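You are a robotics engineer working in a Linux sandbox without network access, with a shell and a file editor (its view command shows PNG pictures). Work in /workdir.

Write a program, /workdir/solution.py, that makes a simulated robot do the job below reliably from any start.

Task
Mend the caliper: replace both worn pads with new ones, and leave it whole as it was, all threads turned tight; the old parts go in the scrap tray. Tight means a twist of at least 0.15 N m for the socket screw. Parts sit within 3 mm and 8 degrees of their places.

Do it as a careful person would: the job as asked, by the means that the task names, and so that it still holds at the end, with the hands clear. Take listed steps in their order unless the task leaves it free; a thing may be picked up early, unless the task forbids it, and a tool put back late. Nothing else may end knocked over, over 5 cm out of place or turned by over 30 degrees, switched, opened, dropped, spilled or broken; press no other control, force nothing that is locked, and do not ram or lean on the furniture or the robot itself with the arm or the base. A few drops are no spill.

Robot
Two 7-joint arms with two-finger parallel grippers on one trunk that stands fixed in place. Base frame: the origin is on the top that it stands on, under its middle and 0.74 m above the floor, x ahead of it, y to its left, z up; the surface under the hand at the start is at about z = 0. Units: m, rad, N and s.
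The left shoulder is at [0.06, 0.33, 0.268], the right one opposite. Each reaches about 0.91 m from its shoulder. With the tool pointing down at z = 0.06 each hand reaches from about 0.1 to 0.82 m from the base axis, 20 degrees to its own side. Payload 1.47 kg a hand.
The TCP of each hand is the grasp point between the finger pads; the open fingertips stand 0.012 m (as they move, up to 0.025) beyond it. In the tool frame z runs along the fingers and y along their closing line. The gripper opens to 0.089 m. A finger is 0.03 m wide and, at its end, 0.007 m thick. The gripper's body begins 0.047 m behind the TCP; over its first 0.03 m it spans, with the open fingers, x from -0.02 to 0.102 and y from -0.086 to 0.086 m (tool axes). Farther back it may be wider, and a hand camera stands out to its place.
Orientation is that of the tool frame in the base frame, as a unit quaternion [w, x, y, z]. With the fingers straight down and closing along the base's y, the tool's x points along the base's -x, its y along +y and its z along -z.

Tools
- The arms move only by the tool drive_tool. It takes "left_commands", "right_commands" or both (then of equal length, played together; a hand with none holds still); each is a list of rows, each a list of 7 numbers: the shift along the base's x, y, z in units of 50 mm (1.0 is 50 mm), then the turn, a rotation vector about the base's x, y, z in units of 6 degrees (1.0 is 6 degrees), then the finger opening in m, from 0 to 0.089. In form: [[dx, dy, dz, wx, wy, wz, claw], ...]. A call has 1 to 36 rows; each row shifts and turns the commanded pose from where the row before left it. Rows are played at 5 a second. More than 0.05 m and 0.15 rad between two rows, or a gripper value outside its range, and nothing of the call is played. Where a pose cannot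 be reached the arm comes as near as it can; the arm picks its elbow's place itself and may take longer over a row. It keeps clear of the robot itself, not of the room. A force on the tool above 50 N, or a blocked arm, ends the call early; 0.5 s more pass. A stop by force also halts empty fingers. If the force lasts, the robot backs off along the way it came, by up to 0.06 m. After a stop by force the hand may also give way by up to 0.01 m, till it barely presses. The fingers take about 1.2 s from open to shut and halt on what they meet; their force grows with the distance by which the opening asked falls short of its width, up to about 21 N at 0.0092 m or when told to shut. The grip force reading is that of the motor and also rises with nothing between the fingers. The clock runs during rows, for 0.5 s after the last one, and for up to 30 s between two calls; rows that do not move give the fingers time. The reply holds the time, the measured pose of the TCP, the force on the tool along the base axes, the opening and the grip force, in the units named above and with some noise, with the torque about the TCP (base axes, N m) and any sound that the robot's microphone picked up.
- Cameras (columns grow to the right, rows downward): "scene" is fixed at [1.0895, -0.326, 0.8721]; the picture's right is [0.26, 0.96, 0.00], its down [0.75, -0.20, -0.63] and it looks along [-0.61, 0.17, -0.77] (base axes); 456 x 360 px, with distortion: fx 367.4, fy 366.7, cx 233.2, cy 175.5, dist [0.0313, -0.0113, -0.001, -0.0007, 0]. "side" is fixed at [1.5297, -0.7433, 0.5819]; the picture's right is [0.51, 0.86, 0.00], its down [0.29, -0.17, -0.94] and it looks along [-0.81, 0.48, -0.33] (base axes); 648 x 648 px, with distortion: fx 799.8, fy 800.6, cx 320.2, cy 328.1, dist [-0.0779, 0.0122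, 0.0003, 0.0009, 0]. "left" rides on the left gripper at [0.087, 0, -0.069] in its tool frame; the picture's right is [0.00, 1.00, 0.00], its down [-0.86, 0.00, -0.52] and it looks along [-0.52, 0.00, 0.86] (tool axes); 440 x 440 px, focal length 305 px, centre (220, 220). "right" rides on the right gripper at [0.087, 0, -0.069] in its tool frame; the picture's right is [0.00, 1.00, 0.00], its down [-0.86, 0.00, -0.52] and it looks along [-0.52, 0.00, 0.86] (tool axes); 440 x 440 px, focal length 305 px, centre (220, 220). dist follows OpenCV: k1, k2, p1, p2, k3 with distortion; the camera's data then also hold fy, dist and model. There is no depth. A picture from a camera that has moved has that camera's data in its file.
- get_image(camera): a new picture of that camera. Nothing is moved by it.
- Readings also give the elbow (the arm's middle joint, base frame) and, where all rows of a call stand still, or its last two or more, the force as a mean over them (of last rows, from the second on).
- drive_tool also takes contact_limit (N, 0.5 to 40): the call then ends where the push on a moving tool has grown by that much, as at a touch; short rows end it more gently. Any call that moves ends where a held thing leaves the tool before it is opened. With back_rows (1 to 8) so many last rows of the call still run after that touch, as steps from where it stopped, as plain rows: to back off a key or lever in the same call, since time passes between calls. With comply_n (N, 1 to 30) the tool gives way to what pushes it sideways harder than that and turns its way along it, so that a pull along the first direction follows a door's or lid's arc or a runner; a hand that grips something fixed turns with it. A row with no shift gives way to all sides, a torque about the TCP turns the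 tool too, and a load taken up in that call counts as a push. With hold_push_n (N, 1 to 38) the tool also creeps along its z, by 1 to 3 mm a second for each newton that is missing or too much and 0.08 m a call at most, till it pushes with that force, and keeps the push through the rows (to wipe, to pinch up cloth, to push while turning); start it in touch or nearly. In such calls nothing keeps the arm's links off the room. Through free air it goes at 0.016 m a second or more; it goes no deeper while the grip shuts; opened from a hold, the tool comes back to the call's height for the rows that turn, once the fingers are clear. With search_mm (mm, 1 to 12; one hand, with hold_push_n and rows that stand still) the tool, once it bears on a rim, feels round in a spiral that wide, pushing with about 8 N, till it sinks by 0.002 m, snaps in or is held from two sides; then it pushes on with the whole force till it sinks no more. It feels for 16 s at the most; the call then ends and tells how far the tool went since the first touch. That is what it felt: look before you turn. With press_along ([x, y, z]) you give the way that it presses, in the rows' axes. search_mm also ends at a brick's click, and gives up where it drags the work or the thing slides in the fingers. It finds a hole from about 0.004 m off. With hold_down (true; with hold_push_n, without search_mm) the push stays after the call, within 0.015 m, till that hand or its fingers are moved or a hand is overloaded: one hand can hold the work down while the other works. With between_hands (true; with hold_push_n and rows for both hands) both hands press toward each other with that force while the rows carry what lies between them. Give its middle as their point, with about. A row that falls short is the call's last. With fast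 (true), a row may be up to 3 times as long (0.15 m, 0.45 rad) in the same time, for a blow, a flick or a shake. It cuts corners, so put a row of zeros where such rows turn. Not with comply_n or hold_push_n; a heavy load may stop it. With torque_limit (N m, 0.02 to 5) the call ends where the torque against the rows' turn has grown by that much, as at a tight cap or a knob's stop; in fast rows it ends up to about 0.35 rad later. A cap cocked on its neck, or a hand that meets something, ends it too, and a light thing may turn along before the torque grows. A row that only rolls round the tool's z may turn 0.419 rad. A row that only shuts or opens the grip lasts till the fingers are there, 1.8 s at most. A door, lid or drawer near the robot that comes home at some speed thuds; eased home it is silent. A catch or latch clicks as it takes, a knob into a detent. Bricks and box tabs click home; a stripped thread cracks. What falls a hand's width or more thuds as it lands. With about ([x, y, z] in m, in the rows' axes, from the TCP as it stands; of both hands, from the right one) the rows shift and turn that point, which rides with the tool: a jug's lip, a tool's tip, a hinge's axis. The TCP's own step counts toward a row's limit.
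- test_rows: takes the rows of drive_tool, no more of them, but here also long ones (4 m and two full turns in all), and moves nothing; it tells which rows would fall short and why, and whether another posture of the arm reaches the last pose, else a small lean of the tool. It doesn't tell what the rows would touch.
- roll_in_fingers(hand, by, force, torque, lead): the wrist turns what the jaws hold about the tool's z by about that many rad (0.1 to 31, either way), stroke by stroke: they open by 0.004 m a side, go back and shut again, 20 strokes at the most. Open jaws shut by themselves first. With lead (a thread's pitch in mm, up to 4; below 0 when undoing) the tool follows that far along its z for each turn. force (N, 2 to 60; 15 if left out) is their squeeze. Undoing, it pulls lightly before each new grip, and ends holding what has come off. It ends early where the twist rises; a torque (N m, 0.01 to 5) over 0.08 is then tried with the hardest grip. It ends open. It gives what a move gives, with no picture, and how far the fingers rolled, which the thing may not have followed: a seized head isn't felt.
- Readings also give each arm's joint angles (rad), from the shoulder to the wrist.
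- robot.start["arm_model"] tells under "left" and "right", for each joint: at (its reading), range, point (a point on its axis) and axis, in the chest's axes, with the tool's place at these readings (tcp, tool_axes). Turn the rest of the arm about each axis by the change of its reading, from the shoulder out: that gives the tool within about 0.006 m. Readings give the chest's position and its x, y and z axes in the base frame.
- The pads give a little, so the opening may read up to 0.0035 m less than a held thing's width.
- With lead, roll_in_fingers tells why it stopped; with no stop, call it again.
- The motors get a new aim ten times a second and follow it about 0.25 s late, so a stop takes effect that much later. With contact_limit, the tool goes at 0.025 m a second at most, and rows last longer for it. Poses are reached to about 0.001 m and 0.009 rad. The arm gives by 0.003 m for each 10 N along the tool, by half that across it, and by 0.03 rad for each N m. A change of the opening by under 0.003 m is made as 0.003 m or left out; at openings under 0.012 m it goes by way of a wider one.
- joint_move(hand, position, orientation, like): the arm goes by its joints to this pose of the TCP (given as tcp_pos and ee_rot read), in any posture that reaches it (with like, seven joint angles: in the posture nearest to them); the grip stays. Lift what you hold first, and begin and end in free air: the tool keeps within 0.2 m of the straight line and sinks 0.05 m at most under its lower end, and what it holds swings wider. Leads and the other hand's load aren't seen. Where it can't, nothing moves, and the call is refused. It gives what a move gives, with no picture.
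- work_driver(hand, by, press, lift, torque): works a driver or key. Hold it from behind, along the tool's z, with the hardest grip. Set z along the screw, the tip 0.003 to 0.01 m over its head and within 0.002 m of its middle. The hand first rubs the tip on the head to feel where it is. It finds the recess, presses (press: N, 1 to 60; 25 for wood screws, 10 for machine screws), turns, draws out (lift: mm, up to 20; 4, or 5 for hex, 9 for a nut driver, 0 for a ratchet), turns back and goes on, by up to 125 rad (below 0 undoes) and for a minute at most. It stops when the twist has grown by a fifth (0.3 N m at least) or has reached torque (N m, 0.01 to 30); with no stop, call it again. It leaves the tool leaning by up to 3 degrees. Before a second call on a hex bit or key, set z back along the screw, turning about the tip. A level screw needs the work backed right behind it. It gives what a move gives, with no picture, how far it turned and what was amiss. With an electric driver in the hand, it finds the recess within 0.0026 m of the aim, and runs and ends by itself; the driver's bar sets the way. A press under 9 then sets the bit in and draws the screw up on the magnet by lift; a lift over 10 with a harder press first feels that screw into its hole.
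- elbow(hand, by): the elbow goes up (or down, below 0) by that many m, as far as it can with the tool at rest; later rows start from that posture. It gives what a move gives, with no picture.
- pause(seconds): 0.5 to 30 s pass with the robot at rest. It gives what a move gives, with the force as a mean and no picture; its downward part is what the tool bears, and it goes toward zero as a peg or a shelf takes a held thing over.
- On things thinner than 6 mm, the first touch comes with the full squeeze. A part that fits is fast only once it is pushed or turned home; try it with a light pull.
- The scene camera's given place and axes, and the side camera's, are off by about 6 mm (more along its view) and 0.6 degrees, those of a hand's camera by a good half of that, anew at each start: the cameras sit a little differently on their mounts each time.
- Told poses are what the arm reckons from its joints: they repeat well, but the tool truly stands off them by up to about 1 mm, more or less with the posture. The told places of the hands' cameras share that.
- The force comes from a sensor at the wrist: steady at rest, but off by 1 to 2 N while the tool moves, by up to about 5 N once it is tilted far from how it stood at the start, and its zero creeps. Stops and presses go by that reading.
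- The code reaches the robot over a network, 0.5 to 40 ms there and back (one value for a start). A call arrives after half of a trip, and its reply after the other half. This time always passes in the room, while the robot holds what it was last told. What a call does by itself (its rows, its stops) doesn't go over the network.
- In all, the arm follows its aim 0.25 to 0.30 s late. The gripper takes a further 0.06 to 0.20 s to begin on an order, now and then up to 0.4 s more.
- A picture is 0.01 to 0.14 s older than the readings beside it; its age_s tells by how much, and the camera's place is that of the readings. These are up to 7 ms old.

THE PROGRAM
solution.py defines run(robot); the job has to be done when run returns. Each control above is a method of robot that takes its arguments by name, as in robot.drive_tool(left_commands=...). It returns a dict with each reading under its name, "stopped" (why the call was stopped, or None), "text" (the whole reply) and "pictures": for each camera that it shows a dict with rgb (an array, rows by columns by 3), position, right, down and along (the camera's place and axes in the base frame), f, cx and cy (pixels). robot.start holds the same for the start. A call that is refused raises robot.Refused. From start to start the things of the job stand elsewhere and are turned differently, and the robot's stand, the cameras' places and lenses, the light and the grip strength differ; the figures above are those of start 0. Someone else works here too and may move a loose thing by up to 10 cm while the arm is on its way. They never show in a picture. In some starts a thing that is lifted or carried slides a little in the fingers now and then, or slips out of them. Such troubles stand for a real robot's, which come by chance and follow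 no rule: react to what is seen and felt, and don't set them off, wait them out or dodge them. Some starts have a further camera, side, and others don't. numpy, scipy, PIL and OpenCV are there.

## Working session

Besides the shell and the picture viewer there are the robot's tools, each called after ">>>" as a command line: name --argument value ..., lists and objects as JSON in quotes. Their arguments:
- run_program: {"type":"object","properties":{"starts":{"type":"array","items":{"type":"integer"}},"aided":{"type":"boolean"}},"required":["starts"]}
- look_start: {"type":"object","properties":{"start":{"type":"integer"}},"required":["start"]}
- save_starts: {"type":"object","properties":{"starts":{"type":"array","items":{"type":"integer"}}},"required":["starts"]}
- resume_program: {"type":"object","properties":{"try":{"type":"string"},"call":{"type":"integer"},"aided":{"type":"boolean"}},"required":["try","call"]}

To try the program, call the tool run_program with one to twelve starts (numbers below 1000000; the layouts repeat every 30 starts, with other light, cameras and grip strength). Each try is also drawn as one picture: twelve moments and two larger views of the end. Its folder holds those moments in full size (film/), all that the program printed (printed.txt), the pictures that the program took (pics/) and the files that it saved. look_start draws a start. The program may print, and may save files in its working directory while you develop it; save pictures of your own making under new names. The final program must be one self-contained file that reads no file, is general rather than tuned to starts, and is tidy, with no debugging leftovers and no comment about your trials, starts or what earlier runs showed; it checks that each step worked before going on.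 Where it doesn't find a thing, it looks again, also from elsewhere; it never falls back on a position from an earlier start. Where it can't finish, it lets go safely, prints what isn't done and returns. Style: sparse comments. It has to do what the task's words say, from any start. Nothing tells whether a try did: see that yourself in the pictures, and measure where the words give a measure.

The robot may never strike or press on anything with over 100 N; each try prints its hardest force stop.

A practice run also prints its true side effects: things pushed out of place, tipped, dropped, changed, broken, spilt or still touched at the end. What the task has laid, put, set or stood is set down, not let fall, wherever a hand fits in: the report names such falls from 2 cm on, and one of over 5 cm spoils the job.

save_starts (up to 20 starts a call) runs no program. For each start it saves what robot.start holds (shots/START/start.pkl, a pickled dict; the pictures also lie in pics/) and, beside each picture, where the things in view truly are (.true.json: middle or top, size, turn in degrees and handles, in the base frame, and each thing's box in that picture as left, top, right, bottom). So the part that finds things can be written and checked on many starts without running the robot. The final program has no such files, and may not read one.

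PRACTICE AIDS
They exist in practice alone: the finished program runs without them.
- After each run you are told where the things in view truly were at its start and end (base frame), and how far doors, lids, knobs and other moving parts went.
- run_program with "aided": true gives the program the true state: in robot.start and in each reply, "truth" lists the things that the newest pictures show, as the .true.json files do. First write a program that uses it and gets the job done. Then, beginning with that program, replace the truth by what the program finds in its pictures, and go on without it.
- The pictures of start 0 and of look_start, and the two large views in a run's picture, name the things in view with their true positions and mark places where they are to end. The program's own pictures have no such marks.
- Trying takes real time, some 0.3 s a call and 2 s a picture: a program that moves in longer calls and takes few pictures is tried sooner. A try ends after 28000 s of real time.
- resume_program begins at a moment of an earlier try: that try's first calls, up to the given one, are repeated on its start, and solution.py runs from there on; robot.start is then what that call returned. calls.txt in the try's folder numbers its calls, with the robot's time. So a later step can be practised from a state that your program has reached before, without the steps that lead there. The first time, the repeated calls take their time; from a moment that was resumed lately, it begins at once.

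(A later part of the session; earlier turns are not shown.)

```bash
cd /workdir && wc -l src/* && cat src/60_handling.py
```

```text
   119 src/10_head.py
   177 src/20_shapes.py
   248 src/30_vision.py
   194 src/40_arm.py
   325 src/50_bench.py
   300 src/60_handling.py
   319 src/65_keeping.py
   238 src/70_screws.py
   155 src/80_job.py
  2075 total

# ---------------------------------------------------------------- picking and placing

Grip = namedtuple('Grip', 'tool point width claw cost')
HOVER, NEAR = 0.09, 0.032
IN_PLACE = spread_of(1.5, 1.5, 0.4, 0.1, 0.1, 0.7)
FUMBLES = np.array([(0, 0, 0), (0, 0, 0), (1, 0, 0), (-1, 0, 0), (0, 1, 0), (0, -1, 0),
                    (1, 1, 0), (-1, -1, 0), (1, -1, 0), (-1, 1, 0)]) * 1.2 * MM


def grips(height, closing, width, depth, leans, cost=0.0):
    """Grips round a point on a part's z, closing along its 'x' or 'y', leaning about the closing line."""
    found = []
    for flip, lean in itertools.product((0, np.pi), sorted({s * rad(a) for a in leans for s in (-1, 1)})):
        tip = (depth - 4 * abs(np.sin(lean))) * MM
        tool = (flat(0, 0, flip + (closing == 'x') * np.pi / 2, height * MM) @ DOWN @ spin(Y * lean)
                @ pose((0.0108 * np.sin(lean), 0, tip - tip_at(width * MM))))
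        found.append(Grip(tool, Z * height * MM, width * MM, (width + 9) * MM, cost + abs(lean) + 2 * lean ** 2))
    return found


PAD_GRIPS = grips(61, 'x', 30, 6.5, (0, 10, 20, 30, 45)) + grips(62, 'y', 5, 6.5, (0, 8, 15, 23, 32, 42), 0.6)
GRIPS = {
    BAR: grips(13, 'x', 24, 8, (0, 10, 20)),
    SPRING: grips(11, 'x', 35, 7, (0, 10, 20, 45)) + grips(12, 'y', 10.5, 6.5, (0, 10), 0.6),
    WORN_PAD: PAD_GRIPS,
    NEW_PAD: PAD_GRIPS,
    # leaning one way, the handle hides the shaft from the camera
    KEY: [grip._replace(cost=grip.cost + (grip.tool[2, 0] > 0.1)) for grip in grips(85, 'y', 18, 21, (0, 10, 20))],
    SCREW: grips(4, 'x', 13, 3, (0, 10, 20)) + grips(4, 'y', 13, 3, (0, 10, 20)),
}


def over(T, height):
    """The tool pose T drawn back upward, square to its closing line."""
    way = Z - T[:3, 1] * T[2, 1]
    return pose(way / norm(way) * height) @ T


def toppled(T, height):
    """The pose in which a pad that leans on its lower edge comes to lie."""
    hinge = np.cross(Z, T[:3, 2])
    return pose(np.r_[T[:2, 3], height], turn(hinge / (norm(hinge) + 1e-9) * np.arcsin(T[2, 2])) @ T[:3, :3])


def grip_balls(grip):
    return np.vstack([hand_balls(grip.claw), hand_balls(grip.width + MM)])


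def from_above(tools, grip):
    """For which of the tool poses the hand points downward and is clear of the bench."""
    balls, ups = grip_balls(grip), np.asarray(tools)[..., 2, :]
    return (ups[..., 2] < -0.4) & ((ups[..., :3] @ balls[:, :3].T - balls[:, 3]).min(-1) > -ups[..., 3])


class Handler(Bench):
    """Takes parts and sets them down, looking before each touch."""

    def locate(self, thing, view):
        """Finds a thing again in a fresh picture, and looks further if it has been moved. True if it had been."""
        before = thing.pose
        if thing.name == 'caliper':
            T, share = sight(thing.shape, before, view, IN_PLACE, self.boxes(thing))
            trace('locate caliper', share, gap_between(before, T))
            if share > 0.4:
                self.shift(thing, T)
            return False
        carried = [t for t in self.things.values() if t.base is thing and t.shape is not WORN_PAD]
        shape, others = thing.shape, self.boxes(thing, *carried)
        for part in carried:
            shape = shape.joined(part.shape, inv(before) @ part.pose)
        T, share = sight(shape, before, view, STANDING, others)
        trace('locate', thing.name, share, gap_between(before, T))
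        views = [view]
        while share < 0.55:
            turns = np.arange(-40, 41, 8) if len(views) < 4 else np.arange(0, 360, 8)
            _, T = search(shape, yawed(before, turns), views[-2:], 0.125, others)
            T, share = refine(shape, T, views[-1:], STANDING, others)
            trace('searched', thing.name, share, gap_between(before, T))
            if share < 0.55:
                self.rise(0.2)
                view = self.look(before[:3, 3], 0.33, views) if len(views) < 4 else None
                if view is None and thing.shape in GRIPS:
                    self.lose(thing, 'is not where it was')
                if view is None:
                    raise Trouble(f'the {thing.name} is not to be found')
                views.append(view)
                shape = thing.shape if len(views) > 2 else shape
        for twin in self.things.values():
            if twin is not thing and twin.shape is thing.shape and norm((twin.pose - T)[:3, 3]) < 0.01:
                twin.pose = before
        self.shift(thing, T)
        moved = gap_between(before, T)
        return norm(moved[:3]) > 0.025 or norm(moved[3:]) > 0.2

    def reaches(self, T, grip):
        """How awkward it is to come down to the tool pose T with this grip; None if that can't be done."""
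        low = self.arm.posture(T) if from_above(T, grip) else None
        high = None if low is None else self.arm.posture(over(T, HOVER), low)
        if high is None:
            return None
        hands = np.vstack([balls_at(over(T, h), grip_balls(grip)) for h in (0, 0.008, 0.02, 0.045, HOVER)])
        links = np.vstack([self.arm.link_balls(joints)[1] for joints in (low, high)])
        if self.gap(hands, links) < 0:
            return None
        both = np.array([low, high])
        strains = [0.95 - both[:, 3].min(), 2 * (both[:, 3].max() - 2.75), np.abs(both[:, 4]).max() - 1,
                   -0.6 - both[:, 5].min(), -1.5 * (T[2, 0] + 0.2)]
        if T[2, 2] > -0.8:
            strains.append(25 * (0.04 - clearance(links, self.obstacles())))
        return 0.05 * low[6] ** 2 + np.maximum(strains, 0).sum() + self.dislike(T)

    def plan(self, part, places, choice):
        """The best grip that suits the part where it is and at one of the places (cost, pose), with that place."""
        start, best, patience = part.pose, (np.inf, None, None), 200
        poses, pairs = np.reshape([T for _, T in places], (-1, 4, 4)), []
        for grip in choice:
            effort = 0 if part is self.held else self.reaches(start @ grip.tool, grip)
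            if effort is not None:
                pairs += [(grip.cost + effort + cost + 0.5 * max(T[2] @ grip.tool[:, 2] - grip.tool[2, 2], 0), grip, T)
                          for cost, T in itertools.compress(places, from_above(poses @ grip.tool, grip))]
        for cost, grip, T in sorted(pairs, key=lambda pair: pair[0]):
            patience -= best[1] is not None
            if cost >= best[0] or not patience:
                break
            part.pose = T
            effort = self.reaches(T @ grip.tool, grip)
            if effort is not None and cost + effort < best[0]:
                best = cost + effort, grip, T
        part.pose = start
        return best[1:]

    def inspect(self, part, view):
        """Finds a part in a fresh picture. True if it is not where it was thought to be."""
        if part.base is None:
            return self.locate(part, view)
        if self.locate(part.root(), view):
            return True
        T, share = sight(part.shape, part.pose, view, spread_of(1.2, 1.2, 0.5, 1, 0.5, 1), self.boxes(part))
        trace('inspect', part.name, share, gap_between(part.pose, T))
        if share < 0.3:
            self.lose(part, 'is not in its place')
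        if share > 0.45:
            part.pose = T
        return False

    def take(self, part, places, choice=None):
        """Picks a part up with a grip that suits one of the places, and gives that place."""
        arm, choice, tugs = self.arm, GRIPS[part.shape] if choice is None else choice, 0
        for _ in range(6):
            grip, place = self.plan(part, places(), choice)
            if grip is None:
                break
            trace('take', part.name, grip.width, np.round(grip.tool[:3, 2], 2), place[:3, 3])
            self.travel(over(part.pose @ grip.tool, HOVER), grip.claw)
            for height in (HOVER,) if part.root().name == 'caliper' else (HOVER, NEAR):
                T = part.pose @ grip.tool
                if height < HOVER:
                    self.approach(over(T, height), over(T, HOVER), grip.claw)
                if self.inspect(part, arm.view()):
                    break
            else:
                if not self.pinch(part.pose @ grip.tool, grip):
                    choice = [other._replace(cost=other.cost + 0.6 * (other is grip)) for other in choice]
                elif self.lift(part, grip):
                    return place
                elif (tugs := tugs + 1) == 3:
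                    raise Stuck(f'the {part.name} does not come free')
            self.rise(T[2, 3] + HOVER)
        self.decoys.append(at(part.pose, part.shape.middle))
        self.lose(part, 'could not be gripped')

    def pinch(self, T, grip):
        """Comes down to the tool pose T and shuts the fingers. True if they then stand at the grip's width."""
        arm = self.arm
        self.approach(over(T, NEAR), over(T, HOVER), grip.claw)
        arm.settle(over(T, NEAR), Z * 0.02, 0.6 * MM)
        there = arm.move(T, 0.004, contact_limit=7)
        if not there and norm(gap_between(arm.pose, T)[:3]) < 1.8 * MM:
            there = arm.move(over(arm.pose, MM))
        if there and arm.grip(0) and -0.004 < arm.opening - grip.width < 0.002:
            return True
        trace('missed', arm.stopped, arm.opening, gap_between(arm.pose, T), arm.force)
        arm.grip(grip.claw)
        arm.move(over(T, NEAR))
        return False

    def lift(self, part, grip):
        """Draws a gripped part up gently. If something holds it back, lets go of it again and gives False."""
        arm = self.arm
        seen = inv(arm.pose) @ part.pose
        slide = gap_between(inv(grip.tool), seen)
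        self.held, self.hold, self.grasp = part, nudged(inv(grip.tool), slide * [1, 0, 1, 0, 1, 0]), grip
        trace('gripped', arm.opening, slide, arm.force)
        if part.shape is KEY and 0.85 < part.pose[2, 2] < 0.997:
            key = arm.aim @ self.hold
            arm.move(nudged(key, np.r_[Z * MM, np.cross(key[:3, 2], Z)]) @ inv(self.hold), 0.003, contact_limit=8)
        start = arm.aim
        if not arm.move(raised(start, 0.028), 0.004, contact_limit=12):
            trace('lift stopped', arm.stopped, arm.force)
            self.check_hold()
            arm.move(start, 0.004, contact_limit=12)
            self.release(part.base)
            return False
        part.base = None
        arm.move(raised(start, HOVER if part.shape in (WORN_PAD, NEW_PAD) else 0.052), 0.021)
        self.check_move()
        return True

    def gauge(self, view):
        """Looks whether the part has slid in the fingers, and if so how it lies now. True if it has swung far."""
        arm, part, point = self.arm, self.held, self.grasp.point
        T = arm.pose @ self.hold
        across = arm.pose[:3, 1]
        along = np.cross(across, Z) / norm(np.cross(across, Z))
        axes = pose(at(T, point), np.c_[along, across, np.cross(along, across)])
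        fitted, share = refine(part.shape, T, [view], spread_of(0.4, 0.3, 1.5, 0.4, 1, 0.4), axes=axes)
        to_beat = share + 0.08
        slides = np.vstack([grid(along, Z, 0.0075, 0.75 * MM) + (across * y - Z * z) * MM
                            for y in (0, -0.6, 0.6) for z in (3, 18)[:1 + (part.shape is KEY)]])
        for swing, colours in itertools.product(sorted({*range(-7, 8), *range(-80, 81, 4)}, key=abs), (True, False)):
            if share > (0.78 if abs(swing) < 16 else 0.72):
                break
            start = axes @ spin(Y * rad(swing)) @ inv(axes) @ T
            _, slid = scan(part.shape, [start], slides, [view], blur=0.5 * MM, colours=colours)
            slid, better = refine(part.shape, slid, [view], spread_of(1.5, 0.5, 1.5, 0.7, 2, 0.7), axes=axes)
            # seen from far behind, the key's handle hides the very edges that would tell against a fit
            vague = part.shape is KEY and slid[:3, 2] @ arm.pose[:3, 0] > 0.5 > T[:3, 2] @ arm.pose[:3, 0]
            if better > to_beat + abs(swing) / 1000 + 0.12 * vague:
                trace('gauge wide', swing, share, better, gap_between(T, slid))
                fitted, share, to_beat = slid, better, better + 0.03
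        swung = norm(gap_between(T, fitted)[3:]) > 0.09
        change = gap_between(inv(axes) @ T, inv(axes) @ fitted)
        trace('gauge', part.name, share, change, arm.opening)
        doubt = spread_of(1.5, 1.5, 1.5, 1.5, 1.2, 1.5) * (0.6 if part.shape is KEY else 1)
        if share > 0.4 and (np.abs(change) > doubt).any():
            trace('SLID')
            self.hold = inv(arm.pose) @ fitted
        return share > 0.4 and swung

    def tool_for(self, target):
        """The tool pose that brings the held part to target, if the arm has room there."""
        T = target @ inv(self.hold)
        joints = self.arm.posture(T, roll=2.9)
        if joints is None or self.room([joints], self.arm.opening) < -0.002:
            self.shun(T, f'there is no room to set the {self.held.name} down as it is held')
        return T

    def lower(self, target, entry):
        """Brings the held part down to target by feel, from entry above it. Gives how far short it stopped."""
        arm = self.arm
        T = self.tool_for(target)
        self.approach(raised(T, entry), raised(T, entry + 0.012))
        arm.settle(raised(T, entry), self.hold[:3, 3], 0.45 * MM)
        if self.held.shape is BAR and target[2, 3] > 0.1:
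            # the loose screws tug at the bar as they find their holes, so it passes that height briskly
            arm.move(raised(T, 0.0035))
        marks = [(entry - 0.012, 0.0015), (0.006, 0.004), (-0.004, 0.001)] if entry > 0.025 else [(-0.004, 0.001)]
        steps, last = [], arm.aim
        for height, step in marks:
            steps += arm.leg(last, raised(T, height), step)
            last = raised(T, height)
        arm.play(steps, contact_limit=5)
        self.check_hold()
        short = (arm.pose @ self.hold)[2, 3] - target[2, 3]
        trace('lowered', self.held.name, short, arm.stopped, arm.force, gap_between(target, arm.pose @ self.hold))
        return short

    def release(self, base):
        arm, part = self.arm, self.held
        part.pose, part.base, part.fell, self.held = arm.pose @ self.hold, base, False, None
        if base and base.shape is TRAY:
            part.pose = toppled(part.pose, 0.009)
        arm.grip(self.grasp.claw)
        arm.play(arm.leg(arm.aim, over(arm.aim, 0.02), 0.01) + arm.leg(over(arm.aim, 0.02), over(arm.aim, HOVER)))
        self.check_move()
        if base and base.shape is CALIPER:
            self.inspect(part, arm.view())

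    def put(self, base, place, entry, slack):
        """Sets the held part down at a place in base's frame, or on the bench if there is no base."""
        arm, part = self.arm, self.held
        part.seats[1:] = [(base, place)] if base else part.seats[1:]
        for attempt, offset in enumerate(FUMBLES * (2 if part.shape is KEY else 1)):
            for _ in range(3):
                self.travel(raised(self.tool_for(base.pose @ place if base else place), entry + 0.012))
                view = arm.view()
                swung = self.gauge(view)
                if base and base.shape is TRAY:
                    place, swung = pose(place[:3, 3], (inv(base.pose) @ arm.pose @ self.hold)[:3, :3]), False
                if not swung and not (base and self.locate(base, view)):
                    break
            target = (base.pose @ place if base else place) @ pose(offset)
            short = self.lower(target, entry)
            if short < slack and (not base or part.shape is BAR):
                self.hold = inv(arm.pose) @ raised(arm.pose @ self.hold, -short)
            if short < slack and (part.shape is not KEY or not base or attempt > 2 or not self.locate(base, arm.view())):
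                return self.release(base)
            self.rise((target @ inv(self.hold))[2, 3] + entry + 0.012, 0.01)
        raise Trouble(f'the {part.name} does not go into its place')
```

```bash
cd /workdir && cat src/40_arm.py src/50_bench.py
```

```text
# ---------------------------------------------------------------- the arm

class Trouble(Exception):
    """A step did not work."""


class Stuck(Trouble):
    """A part does not come out of its place."""


class Unturned(Trouble):
    """A screw does not follow the key."""


OPEN = 0.089
BENCH = box(-500, 1500, -1200, 1200, -100, 0)
TRUNK = [box(-55, 55, -55, 55, 0, 150), box(-70, 25, -25, 25, 150, 500), box(-140, 0, -25, 25, 500, 1000)]
ARM_BASES = [box(-10, 130, 260, 400, 0, 330), box(-10, 130, -400, -260, 0, 330)]
OTHER_ARM = {'right': box(-40, 200, 240, 900, 0, 750), 'left': box(-40, 200, -900, -240, 0, 750)}


def tip_at(opening):
    """How far the fingertips stand beyond the TCP."""
    return np.interp(opening, (0.025, 0.04, 0.06, 0.075, 0.089), (0.0253, 0.0243, 0.0214, 0.0177, 0.0125))


@cache
def hand_balls(opening):
    """Balls that fill the fingers, the gripper's body and the camera, in the tool frame."""
    side, tip = opening / 2 / MM, tip_at(opening) / MM
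    finger = [(x, side + 3.3, tip - up, 3.2) for x in (-11.7, -6, 0, 6, 11.7) for up in (3.2, 8, 13)]
    finger += [(x, side + 6, tip - up, 6) for x in (-9, 0, 9) for up in (21, 29, 37)]
    finger += [(x, side + y, tip - up, r) for x in (-6, 6) for y, up, r in ((10, 46, 10), (17, 54, 10), (24, 62, 11))]
    finger += [(0, side / 2 + 32, -60, 20), (0, 25, -85, 32)]
    body = [(-8, 0, -64, 15), (10, 0, -64, 15), (28, 0, -64, 15),
            (0, 0, -125, 52), (0, 0, -175, 47), (83, 0, -82, 30), (60, 0, -110, 28)]
    return np.array(finger + [(x, -y, z, r) for x, y, z, r in finger] + body) * MM


def finger_boxes(opening):
    side, tip = opening / 2 / MM, tip_at(opening) / MM
    blocks = twinned('y', (-17, 17, side - 1.5, side + 9, tip - 45, tip + 1.5),
                     (-17, 17, side, side + 14, tip - 45, tip - 13), (-18, 18, side - 6, side + 40, -80, tip - 37))
    return [box(*b) for b in blocks]


def balls_at(T, balls):
    return np.c_[at(T, balls[:, :3]), balls[:, 3]]


class Arm:
    """One arm: its readings, its kinematics and its moves."""

    def __init__(self, robot, side):
        self.robot, self.side = robot, side
        model = robot.start['arm_model'][side]
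        chest = pose(robot.start['chest position'], np.transpose(robot.start['chest axes']))
        self.zero, self.limits = np.array(model['at']), np.array(model['range'])
        self.points, self.axes = at(chest, model['point']), np.array(model['axis']) @ chest[:3, :3].T
        self.axes /= norm(self.axes, axis=1, keepdims=True)
        self.shoulder = self.points[1]
        self.mount = np.eye(4)
        self.note(robot.start)
        self.home, self.aim, self.claw = self.pose, self.pose, OPEN

    def note(self, reply):
        def reading(name):
            return np.array(reply[f'{self.side}_{name}'], float)

        self.pose = pose(reading('tcp_pos'), Rotation.from_quat(np.roll(reading('ee_rot'), -1)).as_matrix())
        self.joints, self.opening = reading('joint angles'), float(reading('opening'))
        self.force = reading('mean force' if f'{self.side}_mean force' in reply else 'wrist_force')
        self.moment = reading('moment')
        self.stopped = reply['stopped']
        return reply

    def chain(self, joints):
        """The tool's pose and each joint's point and axis at these angles."""
        T, points, axes = np.eye(4), [], []
        for point, axis, angle in zip(self.points, self.axes, joints - self.zero):
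            points.append(T[:3, :3] @ point + T[:3, 3])
            axes.append(T[:3, :3] @ axis)
            R = turn(axis * angle)
            T = T @ pose(point - R @ point, R)
        return T @ self.home, np.array(points), np.array(axes)

    def posture(self, T, seed=None, roll=2.7, pull=0.0):
        """Joint angles for the pose T with room to every limit, or None: those next to seed, or with the elbow up."""
        wrist = at(T, -0.247 * Z) - self.shoulder
        if norm(wrist) > 0.73:
            return None
        if seed is None:
            heading = np.arctan2(wrist[1], wrist[0]) * self.axes[0, 2]
            for bend in (0.8, -0.9):
                seed = np.array([heading, 2 * norm(wrist) - 0.8, 0, 3.4 - 2.8 * norm(wrist), 0, bend, 0])
                own, _, axes = self.chain(seed)
                seed[6] = yaw_of(inv(own) @ T) * (axes[6] @ own[:3, 2])
                joints = self.posture(T, seed, roll, 0.01)
                if joints is not None:
                    break
            return joints
        joints = np.array(seed, float)
        for _ in range(30):
            own, points, axes = self.chain(joints)
            miss = gap_between(own, T) * [1, 1, 1, 0.3, 0.3, 0.3]
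            J = np.vstack([np.cross(axes, own[:3, 3] - points).T, 0.3 * axes.T, pull * np.eye(7)[2]])
            step = np.linalg.solve(J.T @ J + 1e-5 * np.eye(7), J.T @ np.r_[miss, -pull * joints[2]])
            joints += step / max(1, norm(step) / 0.5)
            if norm(step) < 0.0015:
                break
        joints[6] = wrap(joints[6])
        lo, hi = self.limits.T + [[0.06], [-0.06]]
        good = norm(miss) < 0.002 and (joints > lo).all() and (joints < hi).all()
        at_base = norm((points[4] - self.shoulder)[:2]) < 0.125 and points[4, 2] < self.shoulder[2]
        return joints if good and not at_base and abs(joints[6]) < roll and joints[3] > 0.7 else None

    def link_balls(self, joints):
        tool, points, axes = self.chain(joints)
        wrist, flange = points[4], at(tool, -0.247 * Z)
        root = wrist - axes[4] * (axes[4] @ (wrist - points[3]))
        bracket = self.shoulder - np.sign(self.shoulder[1]) * axes[1] * 0.085
        out = (points[2] - self.shoulder) * 0.42
        way = [bracket, bracket + out, self.shoulder + out, points[2], points[3], root, wrist, flange]
        radii = (0.05, 0.05, 0.051, 0.078, 0.07, 0.058, 0.066)
        return tool, np.array([np.r_[a + (b - a) * k / 4, r] for a, b, r in zip(way, way[1:], radii) for k in range(5)])

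    def jump(self, T, joints, splits=3):
        """Goes by the joints to the pose T in the given posture; in two halves if that swings wide or is refused."""
        middle = (self.joints + joints) / 2
        halfway = self.chain(middle)[0]
        if not splits or norm(halfway[:3, 3] - (self.pose + T)[:3, 3] / 2) < 0.17:
            quaternion = np.roll(Rotation.from_matrix(T[:3, :3]).as_quat(), 1)
            with suppress(self.robot.Refused):
                self.note(self.robot.joint_move(hand=self.side, position=T[:3, 3].tolist(),
                                                orientation=quaternion.tolist(), like=list(map(float, joints))))
                self.aim = self.pose if self.stopped else T
                return
            trace('refused', splits, self.joints, joints)
        if not splits:
            return self.follow([self.chain(between)[0] for between in np.linspace(self.joints, joints, 6)[1:-1]] + [T])
        self.jump(halfway, middle, splits - 1)
        if not self.stopped:
            self.jump(T, joints, splits - 1)

    def follow(self, poses):
        self.play([step for A, B in zip([self.aim] + poses, poses) for step in self.leg(A, B)])

    def play(self, steps, **options):
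        """Plays steps, each a pose and an opening. True if nothing stopped them."""
        for first in range(0, len(steps), 36):
            poses, claws = zip(*steps[first:first + 36])
            rows = [(gap_between(A, B) / np.repeat([0.05, rad(6)], 3)).tolist() + [float(claw)]
                    for A, B, claw in zip((self.aim,) + poses, poses, claws)]
            reply = self.note(self.robot.drive_tool(**{f'{self.side}_commands': rows}, **options))
            self.aim, self.claw = poses[-1], claws[-1]
            if self.stopped or 'out of reach' in reply['text']:
                self.aim = self.pose
                return False
        return True

    def leg(self, A, B, step=0.035, claw=None):
        """Steps on the straight way from A to B."""
        gap = gap_between(A, B)
        count = int(np.ceil(max(norm(gap[:3]) / step, norm(gap[3:]) / 0.14, 1e-6) - 1e-9))
        return [(nudged(A, gap * k / count), self.claw if claw is None else claw) for k in range(1, count + 1)]

    def roll(self, A, angle, step=0.4):
        """Steps that turn A about the upright through its TCP."""
        count = int(np.ceil(abs(angle) / step))
        return [(nudged(A, np.r_[0, 0, 0, 0, 0, angle * k / count]), self.claw) for k in range(1, count + 1)]

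    def move(self, T, step=0.035, claw=None, **options):
        return self.play(self.leg(self.aim, T, step, claw), **options)

    def grip(self, claw):
        return self.play([(self.aim, claw)] * 2)

    def rest(self):
        return self.play([(self.aim, self.claw)] * 3)

    def settle(self, T, point, within):
        """Trims the arm's pose until a point that rides with the tool is where T puts it."""
        for _ in range(4):
            miss = at(T, point) - at(self.pose, point)
            if norm(miss[:2]) < within or norm(miss) > 0.006:
                break
            trace('  settle', miss * 1000)
            self.aim = pose(at(self.pose, point) - at(self.aim, point)) @ self.aim
            self.play([(T, self.claw)] * 2)

    def view(self):
        picture = self.robot.get_image(camera=self.side)['pictures'][self.side]
        return View(picture, self.mount, placed(self.pose, finger_boxes(self.opening)))

# ---------------------------------------------------------------- finding things and getting about

class Thing:
    def __init__(self, name, shape, T, base=None):
        self.name, self.shape, self.pose, self.base = name, shape, T, base
        self.lost, self.fell = False, False
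        self.seats = [(base, inv(base.pose) @ T)] if base else []

    def root(self):
        return self.base.root() if self.base else self


def filled(shape, part, seats):
    for T in seats:
        shape = shape.joined(part, T)
    return shape


# how each thing looks at the start: shape, then the tint, height and width of its boldest patch, and its symmetry
FIRST_LOOKS = {
    'caliper': (CALIPER.joined(filled(BAR, SCREW, SCREWS_IN_BAR), BAR_SEAT), 'red', 0.08, 0.16, 180),
    'leaflet': (LEAFLET, 'red', 0.1, 0.3, 360),
    'tray': (TRAY, 'orange', 0.01, 0.17, 90),
    'holder': (HOLDER.joined(KEY, KEY_IN_HOLDER), 'yellow', 0.092, 0.05, 360),
    'rack': (filled(RACK, NEW_PAD, PADS_IN_RACK), 'blue', 0.05, 0.09, 360),
}
CAMERA_IN_TOOL = pose((0.087, 0, -0.069), turn(Y * -0.545) @ turn(Z * np.pi / 2))


class Bench:
    """What is known of the things on the bench, and the ways to look at them and to move among them."""

    def __init__(self, robot):
        self.robot = robot
        self.arms = [Arm(robot, side) for side in ('left', 'right')]
        self.things, self.falls, self.strays = {}, {}, set()
        self.far, self.near, self.shunned, self.decoys = [], [], [], []
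        self.held, self.hold, self.grasp = None, None, None

    def add(self, name, shape, T, base=None):
        self.things[name] = Thing(name, shape, base.pose @ T if base else T, base)
        return self.things[name]

    def shift(self, thing, T):
        """Gives a thing a new pose; what sits in it goes along."""
        for other in self.things.values():
            if other.base is thing:
                self.shift(other, T @ inv(thing.pose) @ other.pose)
        thing.pose = T

    def boxes(self, *skip):
        """The boxes of all things but those to skip, the held one where the hand has it."""
        if self.held:
            self.held.pose = self.arm.pose @ self.hold
        return [b for t in self.things.values() if t not in skip and not t.lost for b in placed(t.pose, t.shape.boxes)]

    def obstacles(self):
        leaflet, bar = self.things.get('leaflet'), self.things.get('bar')
        berth = placed(leaflet.pose, LEAFLET_BERTH) if leaflet else [box(215, 1100, -900, 900, 0, 270)]
        heads = placed(bar.pose, LOOSE_HEADS) if bar and not bar.base and bar is not self.held else []
        # a key that has slipped out may still stand in a screw
        standing = [b for t in self.things.values() if t.lost and t.shape is KEY for b in placed(t.pose, KEY.boxes)]
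        return self.boxes(self.held) + berth + heads + grown(standing, 0.025) + [BENCH]

    def gap(self, hands, links):
        """The least gap between balls of the hand or the arm and what stands around them."""
        around = self.obstacles() + TRUNK + [OTHER_ARM[self.arm.side]]
        return min(clearance(np.vstack([hands, links]), around), clearance(hands, ARM_BASES))

    def room(self, postures, opening, loaded=False):
        """The least gap round the arm in any of the postures."""
        hand = hand_balls(opening)
        if loaded and self.held:
            load = at(self.hold, self.held.shape.edges[::3, :3])
            hand = np.vstack([hand, np.c_[load, np.full(len(load), 0.004)]])
        tools, links = zip(*map(self.arm.link_balls, postures))
        return self.gap(np.vstack([balls_at(T, hand) for T in tools]), np.vstack(links))

    def stations(self, T, joints):
        """Poses over T, each with its posture, from which a swing may start or at which it may end."""
        found = [(0, T, joints)]
        inward = (self.arm.shoulder - T[:3, 3]) * [1, 1, 0]
        for rise in (0.04, 0.08, 0.13, 0.2, 0.29):
            for pull in (0, 0.4, 0.8):
                A = pose(Z * rise + inward / norm(inward) * rise * pull) @ T
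                posture = self.arm.posture(A, joints, 3.0)
                if posture is not None:
                    found.append((rise, A, posture))
                    break
        return found

    def path(self, A, first, B, last, straight):
        """Poses to pass and postures from A to B, by the joints or on the straight line. None if the arm can't follow."""
        postures = np.linspace(first, last, 16 if straight else 24)
        poses = [self.arm.chain(joints)[0] for joints in postures]
        if not straight:
            return ([A, B], postures) if min(T[2, 3] for T in poses) > min(A[2, 3], B[2, 3]) - 0.04 else None
        poses, postures = [pose(p, T[:3, :3]) for p, T in zip(np.linspace(A[:3, 3], B[:3, 3], 16), poses)], [first]
        for T in poses[1:]:
            postures.append(self.arm.posture(T, postures[-1], 3.05))
            if postures[-1] is None or abs(postures[-1][6] - postures[-2][6]) > 1:
                return None
        return [A] + poses[1:-1] + [B], np.vstack([postures, np.linspace(postures[-1], last, 5)[1:]])

    def route(self, T, opening):
        """A clear way from over the hand to over T: its poses and its last posture. None if there is none."""
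        arm = self.arm
        goal = arm.posture(T, roll=2.9)
        if goal is None or self.room([goal], opening) < -0.004:
            return None
        if np.abs(goal - arm.joints).max() < 0.3 and self.room(np.linspace(arm.joints, goal, 4)[1:], opening, True) > 0:
            return [arm.aim], None
        best = np.clip(self.room([arm.joints, goal], opening, True), -0.015, 0) - 0.002, None
        ways = itertools.product(self.stations(arm.aim, arm.joints), self.stations(T, goal), {False, bool(self.held)})
        for (_, A, first), (_, B, last), straight in sorted(ways, key=lambda way: way[0][0] + way[1][0] - 0.2 * way[2]):
            path = self.path(A, first, B, last, straight)
            if path:
                room = self.room(np.vstack([path[1], (arm.joints + first) / 2, (last + goal) / 2]), opening, True)
                if room > best[0] + 0.001:
                    best = room, (path[0], last)
                if room > 0.012:
                    break
        return best[1]

    def travel(self, T, claw=None, route=None):
        """Takes the hand to T through free air: up, across and down, and slowly if it carries something."""
        arm = self.arm
        route = route or self.route(T, max(arm.opening, claw or 0))
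        if route is None:
            self.shun(T, 'there is no clear way for the arm')
        poses, last = route
        if poses[0] is not arm.aim:
            arm.move(poses[0])
            self.check_move()
        trace('travel', bool(self.held), len(poses))
        if len(poses) > 2:
            arm.follow(poses[1:])
            self.check_move()
        if len(poses) == 2 or len(poses) > 2 and np.abs(arm.joints - last).max() > 0.12:
            arm.jump(poses[-1], last)
            self.check_move()
        if len(poses) > 1 and np.abs(arm.joints - last).max() > 0.12:
            goal = arm.posture(T, arm.joints, 3.05)
            trace('other posture', arm.joints, last, goal)
            if goal is None or self.room([goal], arm.opening) < -0.004:
                self.shun(T, 'the arm has come into an awkward posture')
        if not np.allclose(arm.aim, T) or claw not in (None, arm.claw):
            arm.move(T, claw=claw)
        self.check_move(T)

    def approach(self, T, by, claw=None):
        """Moves straight to T if that is close, else travels to the pose by first."""
        gap = gap_between(self.arm.aim, T)
        if norm(gap[:2]) > 0.04 or abs(gap[2]) > 0.07 or norm(gap[3:]) > 0.25:
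            self.travel(by, claw)
        if norm(gap_between(self.arm.aim, T) / spread_of(1, 1, 1, 1, 1, 1)) > 1:
            self.arm.move(T)
            self.check_move(T)

    def rise(self, height, step=0.035):
        """Takes the hand straight up to that height, if it is lower."""
        if height > self.arm.aim[2, 3]:
            self.arm.move(raised(self.arm.aim, height - self.arm.aim[2, 3]), step)
            self.check_move()

    def lose(self, part, reason):
        part.base, part.lost = None, True
        raise Trouble(f'the {part.name} {reason}')

    def check_hold(self):
        arm, part = self.arm, self.held
        if part and (arm.opening < max(self.grasp.width - 0.0045, MM) or 'left the tool' in (arm.stopped or '')):
            part.pose, part.fell, self.held = arm.pose @ self.hold, True, None
            self.falls[part.name] = part.pose
            self.lose(part, 'has slipped out of the fingers')

    def check_move(self, goal=None):
        arm = self.arm
        self.check_hold()
        if arm.stopped:
            self.shun(arm.pose if goal is None else goal, f'the arm was stopped: {arm.stopped}')
        if goal is not None and norm((arm.pose - goal)[:3, 3]) > 0.008:
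            arm.aim = arm.pose
            self.shun(goal, 'the arm fell short of its place')

    def shun(self, T, reason):
        """Gives up on a tool pose, so that the next plans prefer others."""
        self.shunned.append(T)
        raise Trouble(reason)

    def dislike(self, T):
        return 2 * sum(norm(gap_between(other, T) / spread_of(100, 100, 200, 25, 25, 25)) < 1 for other in self.shunned)

    def look(self, target, distance, avoid=()):
        """A picture of a point from that distance, from a bearing unlike those of the views to avoid."""
        choices = []
        for yaw, tilt in itertools.product(rad(np.arange(0, 360, 30)), rad((0, 15, 30, -15))):
            T = flat(0, 0, yaw) @ DOWN @ spin(Y * tilt)
            camera = T @ CAMERA_IN_TOOL
            T = pose(target - at(camera, np.array([0, -0.12, 1]) * distance)) @ T
            joints = self.arm.posture(T)
            if joints is not None:
                alike = sum(max(camera[:3, 0] @ view.camera[:3, 0], 0) for view in avoid)
                effort = 0.3 * np.abs(joints - self.arm.joints).max() + abs(tilt - 0.3) + self.dislike(T)
                choices.append((effort + 2 * alike, T, joints))
        for _, T, joints in sorted(choices, key=lambda choice: choice[0]):
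            route = self.room([joints], self.arm.opening, True) > 0.015 and self.route(T, self.arm.opening)
            if route:
                self.travel(T, route=route)
                return self.arm.view()
        return None

    def fixed_views(self):
        names = [name for name in self.robot.start['pictures'] if name not in ('left', 'right')]
        return [View(self.robot.get_image(camera=name)['pictures'][name]) for name in names]

    def guesses(self, name, views):
        """Poses on the bench that a thing may have, each with its score, the best first."""
        shape, tint, height, width, period = FIRST_LOOKS[name]
        step = max(0.009, width / 18)
        region = (self.things['caliper'].pose[:2, 3], 0.55) if self.things else ((0.6, 0), 0.8)
        found = []
        for x, y in likely_spots(views, tint, height, width, *region):
            _, T = scan(shape, yawed(flat(x, y, 0), np.arange(0, period, 12)),
                        grid(X, Y, max(0.045, width * 0.45), step), views, blur=step)
            found.append(scan(shape, yawed(T, np.arange(-9, 10, 3)), grid(X, Y, 0.016, 0.004), views, blur=0.006))
        return sorted(found, key=lambda pair: -pair[0])

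    def find_caliper(self):
        """Finds the caliper, picks the arm for it and parks the other one."""
        self.far = [View(picture) for picture in self.robot.start['pictures'].values()]
        for self.arm in self.arms:
            self.rise(0.42)
        score, T = self.guesses('caliper', self.far)[0]
        if score < 0.55:
            for self.arm in self.arms:
                self.far += filter(None, [self.look(np.array([0.45, self.arm.shoulder[1] * 0.8, 0]), 0.55)])
                self.park()
            self.far += self.fixed_views()
            score, T = self.guesses('caliper', self.far)[0]
        if score < 0.4:
            raise Trouble('the caliper is not to be seen')
        self.add('caliper', CALIPER, T)
        self.arm, worker = sorted(self.arms, key=lambda arm: -norm(arm.shoulder - T[:3, 3]))
        self.park()
        self.arm = worker

    def overviews(self):
        """Yields the sets of views to search in: first those at hand, then more from round the caliper."""
        for k, (x, y) in enumerate(((0, 0), (0.27, 0), (-0.27, 0), (0, 0.27), (0, -0.27), (0.3, 0.25), (-0.3, -0.25))):
            if k >= len(self.near):
                self.near.append(self.look(at(self.things['caliper'].pose, (x, y, 0)), 0.55, [*filter(None, self.near)]))
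                self.far += self.fixed_views() if k == 0 else []
            if k == len(self.near) - 1:
                yield [*filter(None, self.near)]
                yield [*filter(None, self.near)] + self.far

    def find_leaflet(self):
        for views in self.overviews():
            score, T = self.guesses('leaflet', views)[0]
            trace('leaflet', len(views), score, T[:2, 3], np.degrees(yaw_of(T)))
            if score > 0.6:
                return self.add('leaflet', LEAFLET, T)
        raise Trouble('the leaflet is not to be seen')

    def trim_leaflet(self, views, span):
        leaflet = self.things['leaflet']
        poses, others = yawed(leaflet.pose, np.linspace(-200, 200, 15) * span), self.boxes(leaflet)
        _, T = scan(LEAFLET, poses, grid(X, Y, span, 0.002), views, others, colours=False)
        T, share = refine(LEAFLET, T, views, STANDING, others)
        trace('trim leaflet', share, gap_between(leaflet.pose, T))
        if share > 0.6:
            leaflet.pose = T

    def find(self, name):
        """Tries the likely places of a thing, each with a look from close by."""
        shape, tried = FIRST_LOOKS[name][0], []
        for views in self.overviews():
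            for score, T in self.guesses(name, views):
                if score < 0.5 or any(norm(T[:3, 3] - other) < 0.05 for other in tried):
                    continue
                tried.append(T[:3, 3])
                view = self.look(T[:3, 3], 0.33)
                if view:
                    _, T = search(shape, yawed(T, np.arange(0, 360, 10)), [view], 0.06, self.boxes())
                    ways = [search(shape, [way], [view], 0.084, self.boxes())[1] for way in yawed(T, (0, 180))]
                    fits = [sight(shape, way, view, STANDING, self.boxes()) for way in ways]
                    T, share = max(fits, key=lambda fit: fit[1])
                    trace('find', name, len(views), score, tried[-1], [round(float(f[1]), 2) for f in fits], T[:2, 3], np.degrees(yaw_of(T)))
                    if share > 0.55:
                        return self.add(name, shape, T)
        raise Trouble(f'the {name} is not to be seen')

    def park(self):
        side = np.sign(self.arm.shoulder[1])
        T = flat(0.2, side * 0.64, np.pi + side * 1.15, 0.45) @ DOWN
        if norm(self.arm.pose[:3, 3] - T[:3, 3]) > 0.2:
            self.arm.jump(T, self.arm.posture(T))
            self.check_move()

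    def calibrate(self):
        """Finds how the hand camera sits on its mount, from views of the caliper all round."""
        caliper, arm = self.things['caliper'], self.arm
        heading = np.arctan2(*(caliper.pose[:3, 3] - arm.shoulder)[1::-1])
        for height in (0.24, 0.22):
            way = 1 if arm.joints[6] * arm.axes[6, 2] > 0 else -1
            poses = [pose(caliper.pose[:3, 3]) @ flat(0, 0, heading) @ flat(0, y, np.pi + way * angle, height) @ DOWN
                     for y, angle in ((-0.04, 2.1), (0.04, 0.7), (-0.04, -0.7), (0.04, -2.1))]
            self.travel(poses[0])
            views = [arm.view()]
            for T in poses[1:]:
                steps = arm.roll(arm.aim, gap_between(arm.aim, T)[5])
                arm.play(steps + arm.leg(steps[-1][0], T) + [(T, arm.claw)])
                self.check_move()
                views.append(arm.view())
            result = mount_from(FIRST_LOOKS['caliper'][0], caliper.pose, views)
            if result:
                arm.mount, caliper.pose = result
                views += filter(None, self.near)
                for view in views:
                    view.camera = view.told @ arm.mount
                return self.trim_leaflet(views, 0.018)
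        raise Trouble('the hand camera could not be gauged')
```

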